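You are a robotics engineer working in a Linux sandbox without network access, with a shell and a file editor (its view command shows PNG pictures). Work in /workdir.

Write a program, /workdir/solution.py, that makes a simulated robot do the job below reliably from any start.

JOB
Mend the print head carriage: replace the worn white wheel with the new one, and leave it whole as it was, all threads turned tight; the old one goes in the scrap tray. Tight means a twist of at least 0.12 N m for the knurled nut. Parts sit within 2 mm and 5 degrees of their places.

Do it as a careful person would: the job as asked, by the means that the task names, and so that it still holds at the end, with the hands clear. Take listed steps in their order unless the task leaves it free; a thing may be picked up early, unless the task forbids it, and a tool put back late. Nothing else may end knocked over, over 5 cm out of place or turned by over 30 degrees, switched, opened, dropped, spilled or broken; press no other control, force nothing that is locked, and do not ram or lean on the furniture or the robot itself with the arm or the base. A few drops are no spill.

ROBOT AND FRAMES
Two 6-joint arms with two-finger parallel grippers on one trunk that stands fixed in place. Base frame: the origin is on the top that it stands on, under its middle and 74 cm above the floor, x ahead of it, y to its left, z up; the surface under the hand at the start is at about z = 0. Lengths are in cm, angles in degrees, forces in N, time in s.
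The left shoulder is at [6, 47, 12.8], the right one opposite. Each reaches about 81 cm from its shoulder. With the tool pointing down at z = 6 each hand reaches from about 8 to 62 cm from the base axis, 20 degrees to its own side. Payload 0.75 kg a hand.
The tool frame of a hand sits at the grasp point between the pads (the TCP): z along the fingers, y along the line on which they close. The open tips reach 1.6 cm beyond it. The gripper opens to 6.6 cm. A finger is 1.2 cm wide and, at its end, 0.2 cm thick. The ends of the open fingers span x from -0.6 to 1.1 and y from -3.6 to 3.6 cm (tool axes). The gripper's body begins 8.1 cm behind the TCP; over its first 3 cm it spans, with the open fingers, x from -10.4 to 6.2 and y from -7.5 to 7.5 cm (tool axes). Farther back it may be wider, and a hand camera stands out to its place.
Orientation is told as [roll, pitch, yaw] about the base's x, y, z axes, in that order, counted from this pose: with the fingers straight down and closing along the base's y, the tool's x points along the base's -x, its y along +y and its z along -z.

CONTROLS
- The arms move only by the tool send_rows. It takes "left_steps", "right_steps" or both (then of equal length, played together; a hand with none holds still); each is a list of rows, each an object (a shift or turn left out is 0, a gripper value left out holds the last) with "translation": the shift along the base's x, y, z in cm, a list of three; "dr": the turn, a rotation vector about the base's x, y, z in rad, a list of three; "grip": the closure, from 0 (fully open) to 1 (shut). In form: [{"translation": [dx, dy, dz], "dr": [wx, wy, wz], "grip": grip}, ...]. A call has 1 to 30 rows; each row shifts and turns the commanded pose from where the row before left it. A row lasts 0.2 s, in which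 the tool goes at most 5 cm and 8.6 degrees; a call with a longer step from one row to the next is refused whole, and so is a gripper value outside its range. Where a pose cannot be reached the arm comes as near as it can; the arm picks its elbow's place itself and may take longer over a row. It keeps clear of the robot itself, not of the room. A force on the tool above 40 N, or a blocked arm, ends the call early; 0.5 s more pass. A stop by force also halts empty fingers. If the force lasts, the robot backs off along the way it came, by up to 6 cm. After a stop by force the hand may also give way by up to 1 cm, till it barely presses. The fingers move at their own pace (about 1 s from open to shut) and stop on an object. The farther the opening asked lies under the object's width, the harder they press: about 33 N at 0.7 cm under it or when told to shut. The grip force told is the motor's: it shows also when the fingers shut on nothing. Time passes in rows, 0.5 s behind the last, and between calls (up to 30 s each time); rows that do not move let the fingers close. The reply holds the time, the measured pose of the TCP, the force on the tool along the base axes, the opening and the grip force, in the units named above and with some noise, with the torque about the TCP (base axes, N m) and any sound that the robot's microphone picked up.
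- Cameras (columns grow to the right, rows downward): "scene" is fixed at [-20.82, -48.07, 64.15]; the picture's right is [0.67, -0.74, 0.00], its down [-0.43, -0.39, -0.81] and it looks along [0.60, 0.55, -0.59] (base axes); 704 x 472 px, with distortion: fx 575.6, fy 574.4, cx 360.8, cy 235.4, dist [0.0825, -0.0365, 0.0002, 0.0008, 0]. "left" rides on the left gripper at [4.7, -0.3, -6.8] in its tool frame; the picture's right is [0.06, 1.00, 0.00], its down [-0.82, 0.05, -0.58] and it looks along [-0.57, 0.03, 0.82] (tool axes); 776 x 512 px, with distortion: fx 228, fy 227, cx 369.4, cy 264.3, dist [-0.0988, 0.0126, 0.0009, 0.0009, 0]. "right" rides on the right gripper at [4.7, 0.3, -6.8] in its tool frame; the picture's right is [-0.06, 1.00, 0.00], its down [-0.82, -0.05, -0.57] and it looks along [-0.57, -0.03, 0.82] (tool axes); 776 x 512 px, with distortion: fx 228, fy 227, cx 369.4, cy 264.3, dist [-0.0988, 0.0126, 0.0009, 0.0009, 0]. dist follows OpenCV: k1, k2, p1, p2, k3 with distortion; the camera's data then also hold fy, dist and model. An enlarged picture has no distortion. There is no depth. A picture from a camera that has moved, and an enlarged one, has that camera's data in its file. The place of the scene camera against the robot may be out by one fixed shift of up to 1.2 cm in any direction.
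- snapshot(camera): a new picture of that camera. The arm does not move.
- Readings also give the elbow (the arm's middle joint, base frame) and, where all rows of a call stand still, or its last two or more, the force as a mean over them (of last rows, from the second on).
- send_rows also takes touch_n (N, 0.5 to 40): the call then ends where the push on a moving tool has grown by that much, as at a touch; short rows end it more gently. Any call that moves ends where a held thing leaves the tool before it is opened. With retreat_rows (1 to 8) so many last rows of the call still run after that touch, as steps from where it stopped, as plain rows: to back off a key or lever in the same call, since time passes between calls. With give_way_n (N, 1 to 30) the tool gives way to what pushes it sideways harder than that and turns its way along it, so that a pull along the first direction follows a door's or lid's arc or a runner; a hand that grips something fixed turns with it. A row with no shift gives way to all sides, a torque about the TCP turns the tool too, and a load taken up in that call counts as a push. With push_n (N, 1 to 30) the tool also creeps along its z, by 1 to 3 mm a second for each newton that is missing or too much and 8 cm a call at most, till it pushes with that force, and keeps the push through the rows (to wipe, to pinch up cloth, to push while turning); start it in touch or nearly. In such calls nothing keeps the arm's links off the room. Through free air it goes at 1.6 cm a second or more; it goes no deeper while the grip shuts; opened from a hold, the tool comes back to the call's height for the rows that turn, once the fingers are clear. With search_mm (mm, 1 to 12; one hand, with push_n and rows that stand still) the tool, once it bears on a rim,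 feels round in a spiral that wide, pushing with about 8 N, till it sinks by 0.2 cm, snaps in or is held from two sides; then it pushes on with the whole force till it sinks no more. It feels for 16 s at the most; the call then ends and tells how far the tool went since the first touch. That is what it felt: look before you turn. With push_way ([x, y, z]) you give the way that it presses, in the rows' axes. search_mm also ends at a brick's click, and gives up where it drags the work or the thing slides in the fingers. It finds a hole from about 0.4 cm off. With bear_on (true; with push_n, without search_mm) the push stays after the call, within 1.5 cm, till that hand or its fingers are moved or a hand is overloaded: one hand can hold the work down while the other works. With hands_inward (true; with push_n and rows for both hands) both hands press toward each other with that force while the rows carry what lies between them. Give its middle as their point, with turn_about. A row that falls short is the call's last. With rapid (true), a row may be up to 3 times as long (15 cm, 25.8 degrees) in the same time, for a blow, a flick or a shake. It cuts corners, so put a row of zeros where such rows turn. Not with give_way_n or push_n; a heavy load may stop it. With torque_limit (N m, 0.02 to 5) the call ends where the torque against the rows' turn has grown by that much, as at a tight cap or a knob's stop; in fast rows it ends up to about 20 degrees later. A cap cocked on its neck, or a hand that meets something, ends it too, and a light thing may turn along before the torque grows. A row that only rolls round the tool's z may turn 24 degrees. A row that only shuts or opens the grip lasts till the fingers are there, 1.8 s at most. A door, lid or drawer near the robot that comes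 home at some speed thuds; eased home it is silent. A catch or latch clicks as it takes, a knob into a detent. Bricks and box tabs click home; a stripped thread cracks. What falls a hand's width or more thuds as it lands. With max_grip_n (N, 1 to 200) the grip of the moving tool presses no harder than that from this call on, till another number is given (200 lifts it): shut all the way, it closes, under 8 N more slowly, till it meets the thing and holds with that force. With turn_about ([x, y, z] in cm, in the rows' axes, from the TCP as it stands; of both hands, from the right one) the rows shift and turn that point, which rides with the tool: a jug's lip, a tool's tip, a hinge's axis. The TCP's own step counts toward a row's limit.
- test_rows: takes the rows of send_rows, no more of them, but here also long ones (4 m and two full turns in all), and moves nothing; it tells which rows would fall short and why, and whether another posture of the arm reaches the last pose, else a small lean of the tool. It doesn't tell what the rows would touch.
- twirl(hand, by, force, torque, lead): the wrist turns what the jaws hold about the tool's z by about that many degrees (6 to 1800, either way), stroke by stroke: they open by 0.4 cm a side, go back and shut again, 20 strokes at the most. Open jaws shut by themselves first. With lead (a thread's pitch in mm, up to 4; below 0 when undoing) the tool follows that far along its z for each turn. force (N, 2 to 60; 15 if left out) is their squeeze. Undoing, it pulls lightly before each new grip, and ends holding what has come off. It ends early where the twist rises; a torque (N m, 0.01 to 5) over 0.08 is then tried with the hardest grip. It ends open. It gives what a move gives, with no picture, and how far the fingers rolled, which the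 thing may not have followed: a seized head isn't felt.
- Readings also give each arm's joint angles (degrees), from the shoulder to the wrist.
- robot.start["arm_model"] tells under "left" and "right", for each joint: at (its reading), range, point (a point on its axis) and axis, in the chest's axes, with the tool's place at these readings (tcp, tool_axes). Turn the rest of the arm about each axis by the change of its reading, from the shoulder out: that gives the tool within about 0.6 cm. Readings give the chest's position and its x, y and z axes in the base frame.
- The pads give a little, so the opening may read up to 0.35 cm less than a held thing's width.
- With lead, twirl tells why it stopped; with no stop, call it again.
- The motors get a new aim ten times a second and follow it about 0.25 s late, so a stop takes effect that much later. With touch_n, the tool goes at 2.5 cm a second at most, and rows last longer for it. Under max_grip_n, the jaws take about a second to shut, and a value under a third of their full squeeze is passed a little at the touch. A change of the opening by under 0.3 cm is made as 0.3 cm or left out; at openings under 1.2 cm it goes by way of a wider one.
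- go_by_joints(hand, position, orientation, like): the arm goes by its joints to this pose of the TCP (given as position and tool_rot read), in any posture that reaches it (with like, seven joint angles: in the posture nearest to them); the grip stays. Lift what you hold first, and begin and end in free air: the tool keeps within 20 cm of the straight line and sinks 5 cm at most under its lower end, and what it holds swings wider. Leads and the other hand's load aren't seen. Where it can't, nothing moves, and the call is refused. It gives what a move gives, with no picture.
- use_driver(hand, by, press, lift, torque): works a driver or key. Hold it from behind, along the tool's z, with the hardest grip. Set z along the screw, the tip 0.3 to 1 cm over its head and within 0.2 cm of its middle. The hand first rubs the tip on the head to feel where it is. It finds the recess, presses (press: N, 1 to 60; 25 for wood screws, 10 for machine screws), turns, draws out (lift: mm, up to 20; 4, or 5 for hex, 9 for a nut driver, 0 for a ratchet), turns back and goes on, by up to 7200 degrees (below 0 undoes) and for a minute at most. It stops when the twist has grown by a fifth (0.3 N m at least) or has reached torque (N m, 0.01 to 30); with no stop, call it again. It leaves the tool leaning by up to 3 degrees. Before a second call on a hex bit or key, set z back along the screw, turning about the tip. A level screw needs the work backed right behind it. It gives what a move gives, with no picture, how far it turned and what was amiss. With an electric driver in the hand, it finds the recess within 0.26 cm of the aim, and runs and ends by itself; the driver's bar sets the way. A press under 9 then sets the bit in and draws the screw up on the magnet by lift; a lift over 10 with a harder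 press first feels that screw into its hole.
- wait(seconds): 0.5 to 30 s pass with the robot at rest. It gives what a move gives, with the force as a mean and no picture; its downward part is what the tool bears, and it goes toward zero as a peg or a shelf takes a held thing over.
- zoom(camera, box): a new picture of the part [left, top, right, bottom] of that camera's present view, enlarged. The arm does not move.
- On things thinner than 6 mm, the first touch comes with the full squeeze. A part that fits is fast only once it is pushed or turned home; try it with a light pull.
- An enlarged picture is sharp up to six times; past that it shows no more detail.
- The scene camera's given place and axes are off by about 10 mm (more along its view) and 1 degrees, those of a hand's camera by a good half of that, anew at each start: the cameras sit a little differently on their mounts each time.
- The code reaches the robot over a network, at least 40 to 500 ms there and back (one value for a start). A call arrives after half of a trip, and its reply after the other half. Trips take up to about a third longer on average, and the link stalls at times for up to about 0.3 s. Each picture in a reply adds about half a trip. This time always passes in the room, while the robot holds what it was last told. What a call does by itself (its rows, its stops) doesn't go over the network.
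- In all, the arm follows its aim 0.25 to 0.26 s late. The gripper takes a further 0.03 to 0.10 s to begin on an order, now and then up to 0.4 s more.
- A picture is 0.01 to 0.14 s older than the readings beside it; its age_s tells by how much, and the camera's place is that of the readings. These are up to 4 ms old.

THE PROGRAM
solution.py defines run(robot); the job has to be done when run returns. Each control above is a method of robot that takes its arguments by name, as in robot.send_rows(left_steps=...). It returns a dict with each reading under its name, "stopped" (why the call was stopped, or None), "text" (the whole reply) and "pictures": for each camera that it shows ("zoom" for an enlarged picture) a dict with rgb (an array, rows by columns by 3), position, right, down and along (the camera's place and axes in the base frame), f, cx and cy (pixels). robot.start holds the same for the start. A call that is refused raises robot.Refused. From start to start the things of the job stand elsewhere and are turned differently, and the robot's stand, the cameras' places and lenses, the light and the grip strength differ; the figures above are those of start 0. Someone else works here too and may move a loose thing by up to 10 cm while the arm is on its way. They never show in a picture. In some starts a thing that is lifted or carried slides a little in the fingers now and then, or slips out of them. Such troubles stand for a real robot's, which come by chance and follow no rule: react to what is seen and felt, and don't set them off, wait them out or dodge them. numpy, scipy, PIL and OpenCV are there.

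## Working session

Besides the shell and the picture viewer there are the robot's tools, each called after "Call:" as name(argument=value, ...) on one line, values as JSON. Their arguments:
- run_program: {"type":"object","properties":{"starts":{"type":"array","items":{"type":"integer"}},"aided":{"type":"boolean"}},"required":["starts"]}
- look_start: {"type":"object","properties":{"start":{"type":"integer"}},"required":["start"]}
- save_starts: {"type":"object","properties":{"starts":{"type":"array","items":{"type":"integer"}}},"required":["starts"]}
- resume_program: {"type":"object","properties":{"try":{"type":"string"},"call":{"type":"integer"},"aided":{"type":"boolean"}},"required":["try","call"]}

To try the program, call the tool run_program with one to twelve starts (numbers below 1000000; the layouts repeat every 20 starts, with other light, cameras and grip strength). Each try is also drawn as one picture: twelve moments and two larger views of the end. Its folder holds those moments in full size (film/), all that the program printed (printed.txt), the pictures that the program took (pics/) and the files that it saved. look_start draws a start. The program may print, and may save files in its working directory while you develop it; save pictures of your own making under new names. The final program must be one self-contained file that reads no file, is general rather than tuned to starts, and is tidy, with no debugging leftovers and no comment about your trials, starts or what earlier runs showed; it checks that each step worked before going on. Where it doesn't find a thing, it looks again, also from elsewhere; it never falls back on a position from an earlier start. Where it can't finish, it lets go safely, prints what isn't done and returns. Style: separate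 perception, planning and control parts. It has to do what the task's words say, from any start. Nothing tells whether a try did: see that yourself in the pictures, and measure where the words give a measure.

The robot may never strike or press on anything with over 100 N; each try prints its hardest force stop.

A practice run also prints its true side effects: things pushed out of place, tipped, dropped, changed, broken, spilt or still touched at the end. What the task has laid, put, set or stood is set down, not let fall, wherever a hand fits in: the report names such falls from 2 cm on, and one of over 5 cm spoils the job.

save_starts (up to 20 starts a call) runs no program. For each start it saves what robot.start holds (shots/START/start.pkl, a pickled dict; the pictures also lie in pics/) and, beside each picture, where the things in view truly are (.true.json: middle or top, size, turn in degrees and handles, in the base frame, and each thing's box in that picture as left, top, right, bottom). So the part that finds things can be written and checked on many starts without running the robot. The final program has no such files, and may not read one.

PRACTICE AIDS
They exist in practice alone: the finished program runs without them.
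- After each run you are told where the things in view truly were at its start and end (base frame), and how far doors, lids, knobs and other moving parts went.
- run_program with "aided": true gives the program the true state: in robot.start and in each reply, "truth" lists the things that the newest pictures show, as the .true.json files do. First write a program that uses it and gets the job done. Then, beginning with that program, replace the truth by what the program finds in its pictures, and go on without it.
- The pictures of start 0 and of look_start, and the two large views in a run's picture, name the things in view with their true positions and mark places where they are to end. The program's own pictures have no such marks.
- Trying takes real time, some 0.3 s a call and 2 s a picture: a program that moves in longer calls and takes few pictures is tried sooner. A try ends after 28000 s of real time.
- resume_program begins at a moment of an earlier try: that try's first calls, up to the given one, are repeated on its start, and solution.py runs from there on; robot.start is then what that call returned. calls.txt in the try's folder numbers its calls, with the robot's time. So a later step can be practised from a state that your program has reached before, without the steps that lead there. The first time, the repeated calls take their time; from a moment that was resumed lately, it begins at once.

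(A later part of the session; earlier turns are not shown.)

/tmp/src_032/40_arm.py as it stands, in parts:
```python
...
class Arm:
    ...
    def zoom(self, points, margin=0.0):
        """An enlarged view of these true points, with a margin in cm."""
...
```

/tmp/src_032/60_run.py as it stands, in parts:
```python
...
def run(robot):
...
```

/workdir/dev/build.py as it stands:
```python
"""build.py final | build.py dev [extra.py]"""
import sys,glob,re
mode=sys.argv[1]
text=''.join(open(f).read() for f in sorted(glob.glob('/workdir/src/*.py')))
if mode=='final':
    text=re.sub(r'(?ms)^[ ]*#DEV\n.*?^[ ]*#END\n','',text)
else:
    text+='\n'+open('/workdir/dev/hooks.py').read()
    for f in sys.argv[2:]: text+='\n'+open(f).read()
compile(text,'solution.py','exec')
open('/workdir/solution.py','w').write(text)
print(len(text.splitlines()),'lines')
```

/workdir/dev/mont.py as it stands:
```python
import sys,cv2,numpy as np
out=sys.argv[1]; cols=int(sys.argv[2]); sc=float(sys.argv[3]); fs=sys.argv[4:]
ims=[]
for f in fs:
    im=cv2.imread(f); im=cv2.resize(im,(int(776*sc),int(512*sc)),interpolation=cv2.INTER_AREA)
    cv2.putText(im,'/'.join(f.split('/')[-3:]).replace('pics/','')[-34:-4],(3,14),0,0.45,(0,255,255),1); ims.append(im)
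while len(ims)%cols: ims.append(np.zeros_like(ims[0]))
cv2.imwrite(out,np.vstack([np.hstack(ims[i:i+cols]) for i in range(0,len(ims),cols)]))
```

```bash
cd /workdir && d=runs/034_start612328; python3 - <<'E'
import glob,os,subprocess
d='/workdir/runs/034_start612328'
calls=[l.split() for l in open(d+'/calls.txt')]
z=[int(c[0]) for c in calls if c[3]=='zoom']
zp=sorted(glob.glob(d+'/pics/*_zoom.png'),key=lambda f:int(os.path.basename(f).split('_')[0]))
print(len(z),len(zp))
m=dict(zip(z,zp))
sel=[m[k] for k in (737,746,747,767,770,776)]
print(sel)
subprocess.run(['python3','/workdir/dev/mont.py','/workdir/view/low.png','3','0.62']+sel)
E
```

```text
309 309
['/workdir/runs/034_start612328/pics/794_zoom.png', '/workdir/runs/034_start612328/pics/804_zoom.png', '/workdir/runs/034_start612328/pics/805_zoom.png', '/workdir/runs/034_start612328/pics/825_zoom.png', '/workdir/runs/034_start612328/pics/828_zoom.png', '/workdir/runs/034_start612328/pics/834_zoom.png']
```

View /workdir/view/low.png

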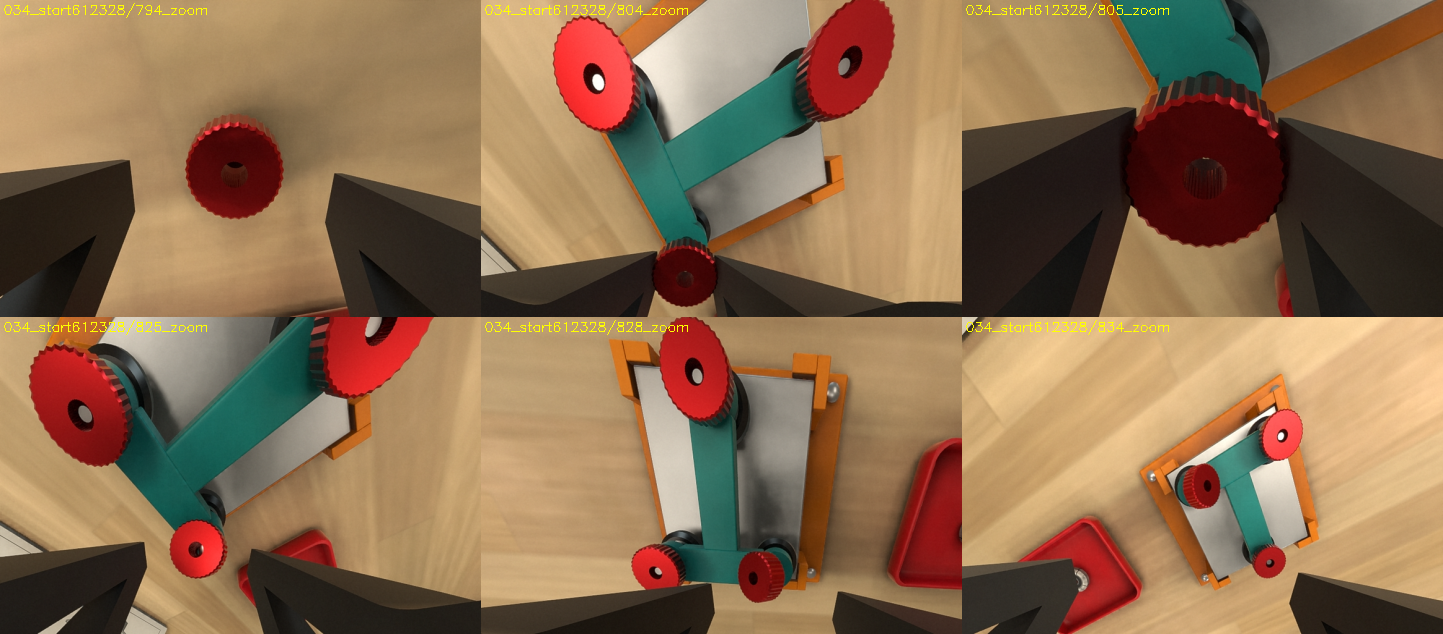

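```bash
cd /workdir && python3 dev/build.py dev
```

```text
2071 lines
```

Call:
run_program(starts=[612328], aided=true)

```text
start 612328: the program ran to its end; ended at 1163 s after 876 calls; force stops 0; side effects: none; picture: runs/035_start612328/film.png
truly, at the start (base frame, cm): wheel middle [38.2, 8.5, 0.5], turned 159.0 degrees; wheel middle [27.0, 2.6, 6.0], turned -90.0 degrees; wheel middle [27.0, -2.6, 6.0], turned -90.0 degrees; wheel brace middle [24.0, 0.0, 7.4], turned -90.0 degrees; knurled nut middle [21.0, 0.0, 9.1], turned -90.0 degrees; knurled nut middle [27.0, 2.6, 9.1], turned -90.0 degrees; knurled nut middle [27.0, -2.6, 9.1], turned -90.0 degrees; worn white wheel middle [21.0, 0.0, 6.0], turned -90.0 degrees; scrap top [25.0, 17.0, 0.4], turned -90.0 degrees; carriage leaflet middle [51.4, -6.1, 13.3], turned -90.0 degrees; scrap tray middle [25.0, 17.0, 1.1], turned -90.0 degrees; spare print head middle [24.0, 0.0, 5.3], turned -90.0 degrees; motor pinion middle [29.0, -37.0, 0.7], turned -90.0 degrees; belt pulley middle [36.5, -37.5, 0.7], turned -90.0 degrees; double gear middle [21.0, -36.0, 1.2], turned -90.0 degrees; output gear middle [30.0, -45.0, 2.0], turned -90.0 degrees
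truly, at the end (base frame, cm): wheel middle [21.0, 0.0, 6.0], turned -167.0 degrees; wheel middle [27.0, 2.6, 6.0], turned -90.0 degrees; wheel middle [27.0, -2.6, 6.0], turned -90.0 degrees; wheel brace middle [24.0, 0.0, 7.4], turned -90.0 degrees; knurled nut middle [21.0, 0.0, 9.1], turned -135.0 degrees; knurled nut middle [27.0, 2.6, 9.1], turned 71.0 degrees; knurled nut middle [27.0, -2.6, 9.1], turned -91.0 degrees; worn white wheel middle [25.3, 16.9, 0.9], turned -73.0 degrees; scrap top [25.0, 17.0, 0.4], turned -90.0 degrees; double gear middle [21.0, -36.0, 1.2], turned -90.0 degrees; double gear middle [21.0, -45.0, 1.2], turned -90.0 degrees; motor shaft middle [22.5, -56.4, 6.9], turned to -0.0 degrees (shut 0.0, open 360.0); motor pinion middle [29.0, -37.0, 0.7], turned -90.0 degrees; output gear middle [30.0, -45.0, 2.0], turned -90.0 degrees; scrap tray middle [25.0, 17.0, 1.1], turned -90.0 degrees; belt pulley middle [36.5, -37.5, 0.7], turned -90.0 degrees
truly, parts that move: motor shaft turns from 0 (shut) to 360 (open) degrees: -0 at the start, -0 to -0 on the way, -0 at the end
Trouble (pick up the brace): the brace is not where it was
The wheel is replaced and the nuts are tight.
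```

```bash
cd /workdir && cat > solution.py <<'E'
def run(robot):
    s=robot.start
    for k in ('time','left_position','left_tool_rot','left_grip_width','left_ft_force','right_position','right_tool_rot','right_grip_width'): print(k,s.get(k))
    r=robot.zoom(camera='left',box=[290,150,450,256])
    t=r['truth']; t=t if isinstance(t,list) else sum(t.values(),[])
    for x in t:
        if x['name'] in('knurled nut','wheel brace'): print(x['name'],x['centre'],x['tilt'],x['yaw'])
E
```

```text
(no output)
```

Call:
resume_program(try="034_start612328", call=757, aided=true)

```text
start 612328: the program ran to its end; ended at 1024 s after 1 calls; force stops 0; side effects: cr nut1 is still touched; picture: runs/036_start612328/film.png
truly, at the start (base frame, cm): wheel middle [38.2, 8.5, 0.5], turned 159.0 degrees; wheel middle [27.0, 2.6, 6.0], turned -90.0 degrees; wheel middle [27.0, -2.6, 6.0], turned -90.0 degrees; wheel brace middle [24.0, 0.0, 7.4], turned -90.0 degrees; knurled nut middle [21.0, 0.0, 9.1], turned -90.0 degrees; knurled nut middle [27.0, 2.6, 9.1], turned -90.0 degrees; knurled nut middle [27.0, -2.6, 9.1], turned -90.0 degrees; worn white wheel middle [21.0, 0.0, 6.0], turned -90.0 degrees; scrap top [25.0, 17.0, 0.4], turned -90.0 degrees; carriage leaflet middle [51.4, -6.1, 13.3], turned -90.0 degrees; scrap tray middle [25.0, 17.0, 1.1], turned -90.0 degrees; spare print head middle [24.0, 0.0, 5.3], turned -90.0 degrees; motor pinion middle [29.0, -37.0, 0.7], turned -90.0 degrees; belt pulley middle [36.5, -37.5, 0.7], turned -90.0 degrees; double gear middle [21.0, -36.0, 1.2], turned -90.0 degrees; output gear middle [30.0, -45.0, 2.0], turned -90.0 degrees
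truly, at the end (base frame, cm): wheel middle [21.0, 0.0, 6.0], turned -18.0 degrees; wheel middle [27.0, 2.6, 6.0], turned -91.0 degrees; wheel middle [27.0, -2.6, 6.0], turned -91.0 degrees; wheel brace middle [24.0, 0.0, 7.4], turned -90.0 degrees; knurled nut middle [21.0, 0.0, 9.1], turned -90.0 degrees; knurled nut middle [26.8, 2.3, 10.7], turned 76.0 degrees; knurled nut middle [27.0, -2.6, 9.1], turned -92.0 degrees; worn white wheel middle [25.1, 17.1, 0.9], turned -77.0 degrees; scrap top [25.0, 17.0, 0.4], turned -90.0 degrees; spare print head middle [24.0, 0.0, 5.3], turned -90.0 degrees; scrap tray middle [25.0, 17.0, 1.1], turned -90.0 degrees; carriage leaflet middle [51.4, -6.1, 13.3], turned -90.0 degrees; double gear middle [21.0, -36.0, 1.2], turned -90.0 degrees; double gear middle [21.0, -45.0, 1.2], turned -90.0 degrees; motor shaft middle [22.5, -56.4, 6.9], turned to -0.0 degrees (shut 0.0, open 360.0); motor pinion middle [29.0, -37.0, 0.7], turned -90.0 degrees
truly, parts that move: motor shaft turns from 0 (shut) to 360 (open) degrees: -0 at the start, -0 to -0 on the way, -0 at the end
time 1023.6
left_position [26.72, 3.3, 12.37]
left_tool_rot [3.8, -12.9, 61.7]
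left_grip_width 1.95
left_ft_force [-4.5, 11.3, -3.2]
right_position [15.1, -36.15, 26.79]
right_tool_rot [0.2, -1.7, -5.3]
right_grip_width 4.1
wheel brace [24.0, 0.0, 7.4] 0 -90.0
knurled nut [21.0, 0.0, 9.1] 0 -90.0
knurled nut [26.8, 2.3, 10.7] 14 76.0
knurled nut [27.0, -2.6, 9.1] 0 -92.0
```

Call:
resume_program(try="034_start612328", call=758, aided=true)

```text
start 612328: the program ran to its end; ended at 1025 s after 1 calls; force stops 0; side effects: cr nut1 is still touched; picture: runs/037_start612328/film.png
truly, at the start (base frame, cm): wheel middle [38.2, 8.5, 0.5], turned 159.0 degrees; wheel middle [27.0, 2.6, 6.0], turned -90.0 degrees; wheel middle [27.0, -2.6, 6.0], turned -90.0 degrees; wheel brace middle [24.0, 0.0, 7.4], turned -90.0 degrees; knurled nut middle [21.0, 0.0, 9.1], turned -90.0 degrees; knurled nut middle [27.0, 2.6, 9.1], turned -90.0 degrees; knurled nut middle [27.0, -2.6, 9.1], turned -90.0 degrees; worn white wheel middle [21.0, 0.0, 6.0], turned -90.0 degrees; scrap top [25.0, 17.0, 0.4], turned -90.0 degrees; carriage leaflet middle [51.4, -6.1, 13.3], turned -90.0 degrees; scrap tray middle [25.0, 17.0, 1.1], turned -90.0 degrees; spare print head middle [24.0, 0.0, 5.3], turned -90.0 degrees; motor pinion middle [29.0, -37.0, 0.7], turned -90.0 degrees; belt pulley middle [36.5, -37.5, 0.7], turned -90.0 degrees; double gear middle [21.0, -36.0, 1.2], turned -90.0 degrees; output gear middle [30.0, -45.0, 2.0], turned -90.0 degrees
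truly, at the end (base frame, cm): wheel middle [21.0, 0.0, 6.0], turned -18.0 degrees; wheel middle [27.0, 2.6, 6.0], turned -91.0 degrees; wheel middle [27.0, -2.6, 6.0], turned -91.0 degrees; wheel brace middle [24.0, 0.0, 7.4], turned -90.0 degrees; knurled nut middle [21.0, 0.0, 9.1], turned -90.0 degrees; knurled nut middle [26.9, 2.3, 9.9], turned 75.0 degrees; knurled nut middle [27.0, -2.6, 9.1], turned -92.0 degrees; worn white wheel middle [25.1, 17.1, 0.9], turned -77.0 degrees; scrap top [25.0, 17.0, 0.4], turned -90.0 degrees; spare print head middle [24.0, 0.0, 5.3], turned -90.0 degrees; scrap tray middle [25.0, 17.0, 1.1], turned -90.0 degrees; carriage leaflet middle [51.4, -6.1, 13.3], turned -90.0 degrees; double gear middle [21.0, -36.0, 1.2], turned -90.0 degrees; double gear middle [21.0, -45.0, 1.2], turned -90.0 degrees; motor shaft middle [22.5, -56.4, 6.9], turned to -0.0 degrees (shut 0.0, open 360.0); motor pinion middle [29.0, -37.0, 0.7], turned -90.0 degrees
truly, parts that move: motor shaft turns from 0 (shut) to 360 (open) degrees: -0 at the start, -0 to -0 on the way, -0 at the end
time 1025.0
left_position [26.83, 3.27, 11.57]
left_tool_rot [4.5, -13.7, 61.1]
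left_grip_width 1.95
left_ft_force [-5.8, 13.9, -0.1]
right_position [15.1, -36.16, 26.79]
right_tool_rot [0.2, -1.7, -5.3]
right_grip_width 4.1
wheel brace [24.0, 0.0, 7.4] 0 -90.0
knurled nut [21.0, 0.0, 9.1] 0 -90.0
knurled nut [26.9, 2.3, 9.9] 15 75.0
knurled nut [27.0, -2.6, 9.1] 0 -92.0
```

```bash
cd /workdir && ls && wc -l src/*.py && cp final_034.py solution.py && ls dev | head -100
```

```text
dev
final_021.py
final_034.py
pics
runs
shots
solution.py
src
src_017
src_019
src_021
start0
view
   81 src/00_head.py
  111 src/10_model.py
  227 src/20_fit.py
  178 src/25_find.py
  290 src/30_bench.py
  275 src/40_arm.py
  218 src/45_eyes.py
  568 src/50_job.py
   55 src/60_run.py
 2003 total
_res.py
again.py
an1.pkl
an1.py
an2.py
an3.py
an4.py
ba0.py
ba1.py
build.py
calls.py
cmd.py
cmd2.py
e1.py
e2.py
e3.py
e4.py
ebase.py
exp1.py
exp2.py
exp_head.py
he.pkl
hooks.py
kin.py
lib.py
list.py
model0.py
mont.py
plot.py
res.py
steps.py
sub.py
t1.py
t2.py
t20.py
t21.py
t22.py
t23.py
t24.py
t25.py
t26.py
t27.py
t28.py
t29.py
t3.py
t30.py
t31.py
t32.py
t33.py
t34.py
t35.py
t36.py
t37.py
t38.py
t39.py
t4.py
t40.py
t41.py
t42.py
t43.py
t44.py
t45.py
t5.py
t6.py
t_he.py
t_top.py
tight.py
tr.py
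truth.py
x1.py
x2.py
x3.py
x4.py
x5.py
x6.py
x7.py
```

```bash
cd /workdir && cat src/45_eyes.py
```

```text
# ----------------------------------------------------------------------------
# Looking with the hand cameras
# ----------------------------------------------------------------------------

class Eyes:
    """Keeps the bench's poses and the arms' calibration true to what the hand cameras show."""

    def __init__(self, bench):
        self.bench = bench
        self.raised = 0.0

    def hand_solids(self, arm, without=None):
        """The fingers and what they hold, in the camera's frame."""
        solids = fingers(arm.opening)
        for part in self.bench.parts:
            if part.state == IN_HAND and part is not without:
                solids = solids + placed(part.kind.solids, part.local)
        return placed(solids, inverse(arm.mount))

    def top_view(self, arm, view, height=0.5):
        return TopView(view, arm.camera, height, self.hand_solids(arm))

    def fit_fingers(self, arm):
        view = arm.zoom(carry(arm.pose, corners_of(fingers(arm.opening)[::2])), 0.9)
        fit = find_fingers(view, arm.opening, inverse(arm.mount))
        #DEV
        note('fingers', arm.side, fit.share, view=view)
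        #END
        return fit

    def calibrate(self, arm, fit):
        """Correct the arm by a fit of the cradle."""
        cradle = self.bench.cradle
        tool = cradle @ inverse(fit.pose) @ inverse(arm.mount)
        lever = np.eye(6)
        lever[:3, 3:] = np.cross(np.eye(3), tool[:3, 3] - cradle[:3, 3]).T
        lever = lever @ np.kron(np.eye(2), cradle[:3, :3])
        #DEV
        self.innovation = gap_between(arm.pose, tool)
        #END
        arm.learn(tool, lever @ fit.spread @ lever.T + np.diag([0.01] * 3 + [0.001] * 3) ** 2)

    def meet_assembly(self, arm, top):
        """Find the assembly from afar; the first sight of it fixes its place in the bench's frame."""
        bench = self.bench
        solids = CRADLE + bench.carriage_solids()
        for place in spot_cradle(top)[:2]:
            view = arm.zoom([(*place, 4.0)], 12.0)
            fit = find_assembly(view, arm.camera, solids, place, self.hand_solids(arm))
            seen = arm.camera @ fit.pose
            #DEV
            note('assembly', arm.side, fit.share, fit.count, seen[:3, 3], heading(seen), lean(seen), view=view)
            #END
            if fit.share < 0.6 or fit.count < 150 or lean(seen) > 12 or abs(seen[2, 3]) > 5:
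                continue
            if bench.cradle is None:
                upright = make_pose(rotation=about_z(heading(seen)))
                offset = (upright @ inverse(fit.pose))[:2, 3]
                bench.cradle = bench.carriage = make_pose((*(arm.camera[:2, 3] - offset), 0)) @ upright
            self.calibrate(arm, fit)
            return True
        return False

    def inspect(self, arm):
        """Look at the assembly, and correct the arm and the carriage's pose. Gives the view."""
        bench = self.bench
        loose, hand = bench.carriage_solids(), self.hand_solids(arm)
        whole = CRADLE + placed(loose, inverse(bench.cradle) @ bench.carriage)
        view = arm.zoom(carry(bench.cradle, corners_of(whole)), 0.5)
        guess = inverse(arm.camera) @ bench.cradle
        fit = fit_pose(view, whole, guess, (0.5, 0.5, 0.5, 2, 2, 2), hand, 0.5)
        if fit.share < 0.6:
            guess = centre_on_colours(view, whole, guess, hand)[0]
            fit = max(fit, fit_pose(view, whole, guess, (2, 2, 2, 5, 5, 5), hand, 0.9), key=lambda fit: fit.share)
        #DEV
        view.marks.clear()
        #END
        fixed = fit_pose(view, CRADLE, fit.pose, (1, 1, 1, 3, 3, 3), hand + placed(whole[len(CRADLE):], fit.pose))
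        if fixed.share < 0.5 or fixed.count < 40:
            #DEV
            note('inspect failed', fit.share, fixed.share, fixed.count, view=view)
            #END
            raise Mishap("the cradle is not seen where it should be")
        self.calibrate(arm, fixed)
        to_camera = inverse(arm.camera)
        others = hand + placed(CRADLE, to_camera @ bench.cradle)
        free = fit_pose(view, loose, to_camera @ bench.cradle, (0.2, 0.2, 0.3, 3, 3, 2), others, 0.3)
        if free.share < 0.3:
            #DEV
            note('inspect failed carriage', free.share, free.count, view=view)
            #END
            raise Mishap("the carriage is not seen seated in its cradle")
        studs = carry(arm.camera @ free.pose, np.c_[STUDS, np.full(3, STUD_TOP)])
        self.raised = float(studs[:, 2].max() - STUD_TOP)
        if self.raised < 0.12:
            #DEV
            view.marks.pop()
            #END
            free = fit_pose(view, loose, to_camera @ bench.cradle, (0.15, 0.15, 0.03, 0.2, 0.2, 1.5), others, 0.2)
        bench.carriage = arm.camera @ free.pose
        #DEV
        note('inspect', fixed.share, free.share, 'inn', deg(self.innovation), 'car', deg(gap_between(bench.cradle, bench.carriage)), 'up', self.raised, view=view)
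        #END
        return view

    def gauge_seated(self, arm, view, part, play=0.04):
        """Refit a part that sits on its studs; tells whether it is there."""
        bench, to_camera = self.bench, inverse(arm.camera)
        others = self.hand_solids(arm) + placed(bench.scenery(without=part), to_camera)
        leeway = (play, play, 0.4, 1, 1, 0.01 if part.kind.round else 0.5)
        guess = to_camera @ bench.carriage @ part.seat(part.local[2, 3])
        fit = fit_part(view, part.kind, guess, leeway, others, min(part.kind.search, 0.35))
        local = inverse(to_camera @ bench.carriage) @ fit.pose
        #DEV
        note('seated', part.name, fit.share, fit.count, local[:3, 3] - part.seat()[:3, 3], lean(local), view=view)
        #END
        if fit.share < 0.5 or fit.count < 15:
            return False
        part.local = local
        return True

    def gauge_held(self, arm, part):
        """Refit the part in the fingers, in which it may have slid or swung; tells whether it is seen."""
        kind = part.kind
        view = arm.zoom(carry(arm.pose @ part.local, corners_of(kind.solids)), 0.9)
        others = self.hand_solids(arm, without=part) + placed(self.bench.scenery(), inverse(arm.camera))
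        middle = make_pose((0, 0, kind.tips + 0.3))
        leeway = (0.3, 0.05, 0.3, 1, 6, 0.01 if kind.round else 1.5)

        def refit(x, z, swing):
            guess = inverse(arm.mount) @ part.local @ middle @ tipped((x, 0, z), swing) @ inverse(middle)
            return fit_part(view, kind, guess, leeway, others, min(kind.search, 0.35), middle)

        fit = refit(0, 0, 0)
        if fit.share < 0.6:
            fits = [refit(x, z, swing) for x in (-0.35, 0, 0.35) for z in (-0.3, 0.0) for swing in (-15, 0, 15)]
            best = max(fits, key=lambda fit: fit.share * (fit.count >= 30))
            fit = best if best.share > fit.share + 0.08 else fit
        local = arm.mount @ fit.pose
        #DEV
        view.marks[:] = []; fit_part(view, kind, fit.pose, leeway, others, 0.1, middle)
        note('held', part.name, fit.share, fit.count, deg(gap_between(part.local, local)), local[:3, 3], lean(local), view=view)
        #END
        if fit.share < 0.45 or fit.count < 30:
            return False
        part.local = local
        return True

    def pick_out_worn(self, arm):
        """The wheel on the carriage whose tyre is clearly the lightest, or None."""
        bench, view = self.bench, self.inspect(arm)
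        to_camera = inverse(arm.camera)
        lights = [tyre_lightness(view, to_camera @ bench.pose_of(wheel),
                                 self.hand_solids(arm) + placed(bench.scenery(without=wheel), to_camera))
                  for wheel in bench.wheels]
        #DEV
        note('lights', np.array(lights))
        #END
        darkest, middle, lightest = sorted(lights)
        return bench.wheels[lights.index(lightest)] if darkest > 0 and lightest > 1.4 * middle else None

    def scan(self, arm, place, radius=13.0):
        """Bring the map round a place up to date. Gives the view, and whether it shows the whole tray."""
        bench, to_camera = self.bench, inverse(arm.camera)
        view = arm.zoom([(*place[:2], 0.5)], radius)
        hiding = self.hand_solids(arm) + placed(bench.scenery(), to_camera)
        tray = spot_tray(TopView(view, arm.camera, 0.7 * TRAY_RIM, hiding))
        if tray is not None:
            bench.tray = tray
        top = TopView(view, arm.camera, 0.5, hiding + placed(bench.table_solids(), to_camera))
        bench.bare = np.where(top.seen & (np.linalg.norm(GRID - place[:2], axis=-1) < radius), top.table, bench.bare)
        bench.find_clutter()
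        #DEV
        note('scan', place[:2], 'tray', None if tray is None else tray[:2, 3], view=view); show_map(bench)
        #END
        return view, tray is not None

    def sightings(self, arm, view, part, place, radius):
        """Points round a place, at its height, over which the part may be; the nearest first."""
        bench, kind, to_camera = self.bench, part.kind, inverse(arm.camera)
        others = self.hand_solids(arm) + placed(bench.scenery(), to_camera)
        top = TopView(view, arm.camera, place[2] + 0.8 * kind.height, others)
        if kind.seat == WHEEL_SEAT:
            plane = to_camera @ make_pose(place + [0, 0, kind.height])
            spots = [place[:2] + spot for spot in spot_wheels(view, plane, radius, kind.paint)[:4]]
            spots += [spot for spot in spot_dark_discs(top) if all(length(spot - other) > 1.5 for other in spots)]
        else:
            spots = spot_coloured(top, kind)
        taken = [other.middle[:2] for other in bench.parts
                 if other is not part and other.kind.seat == kind.seat and other.state in (ON_TABLE, IN_TRAY)]
        spots = [spot for spot in spots if length(spot - place[:2]) < 1.5 * radius
                 and all(length(spot - other) > 1.5 for other in taken)]
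        return [np.r_[spot, place[2]] for spot in sorted(spots, key=lambda spot: length(spot - place[:2]))]

    def examine(self, arm, part, place):
        """Look closely for a part that rests on a level surface at this point. Gives its pose, or None."""
        kind, radius, to_camera = part.kind, part.kind.radius + 2.5, inverse(arm.camera)
        view = arm.zoom([place + [0, 0, 0.7]], radius)
        others = self.hand_solids(arm) + placed(self.bench.scenery() + self.bench.tray_solids(), to_camera)
        spots = self.sightings(arm, view, part, place, radius)
        for spot in spots:
            stance, fit = fit_any_stance(view, kind, to_camera @ make_pose(spot), others)
            ground = arm.camera @ fit.pose @ inverse(stance)
            #DEV
            view.marks[:] = []; fit_part(view, kind, fit.pose, [0.01] * 6, others, 0.1)
            note('examine', part.name, fit.share, fit.count, ground[:3, 3], 'up', stance[2, 2], view=view)
            #END
            expected = part.state == ON_TABLE and length((ground[:3, 3] - part.middle)[:2]) < 0.8
            resting = abs(ground[2, 3] - place[2]) < 0.04 * length(fit.pose[:3, 3])
            if resting and fit.share > (0.38 if expected else 0.5) and fit.count > 30:
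                return make_pose(ground[:3, 3], about_z(heading(ground))) @ stance
        #DEV
        note('examine failed', part.name, spots, view=view)
        #END
        return None
```

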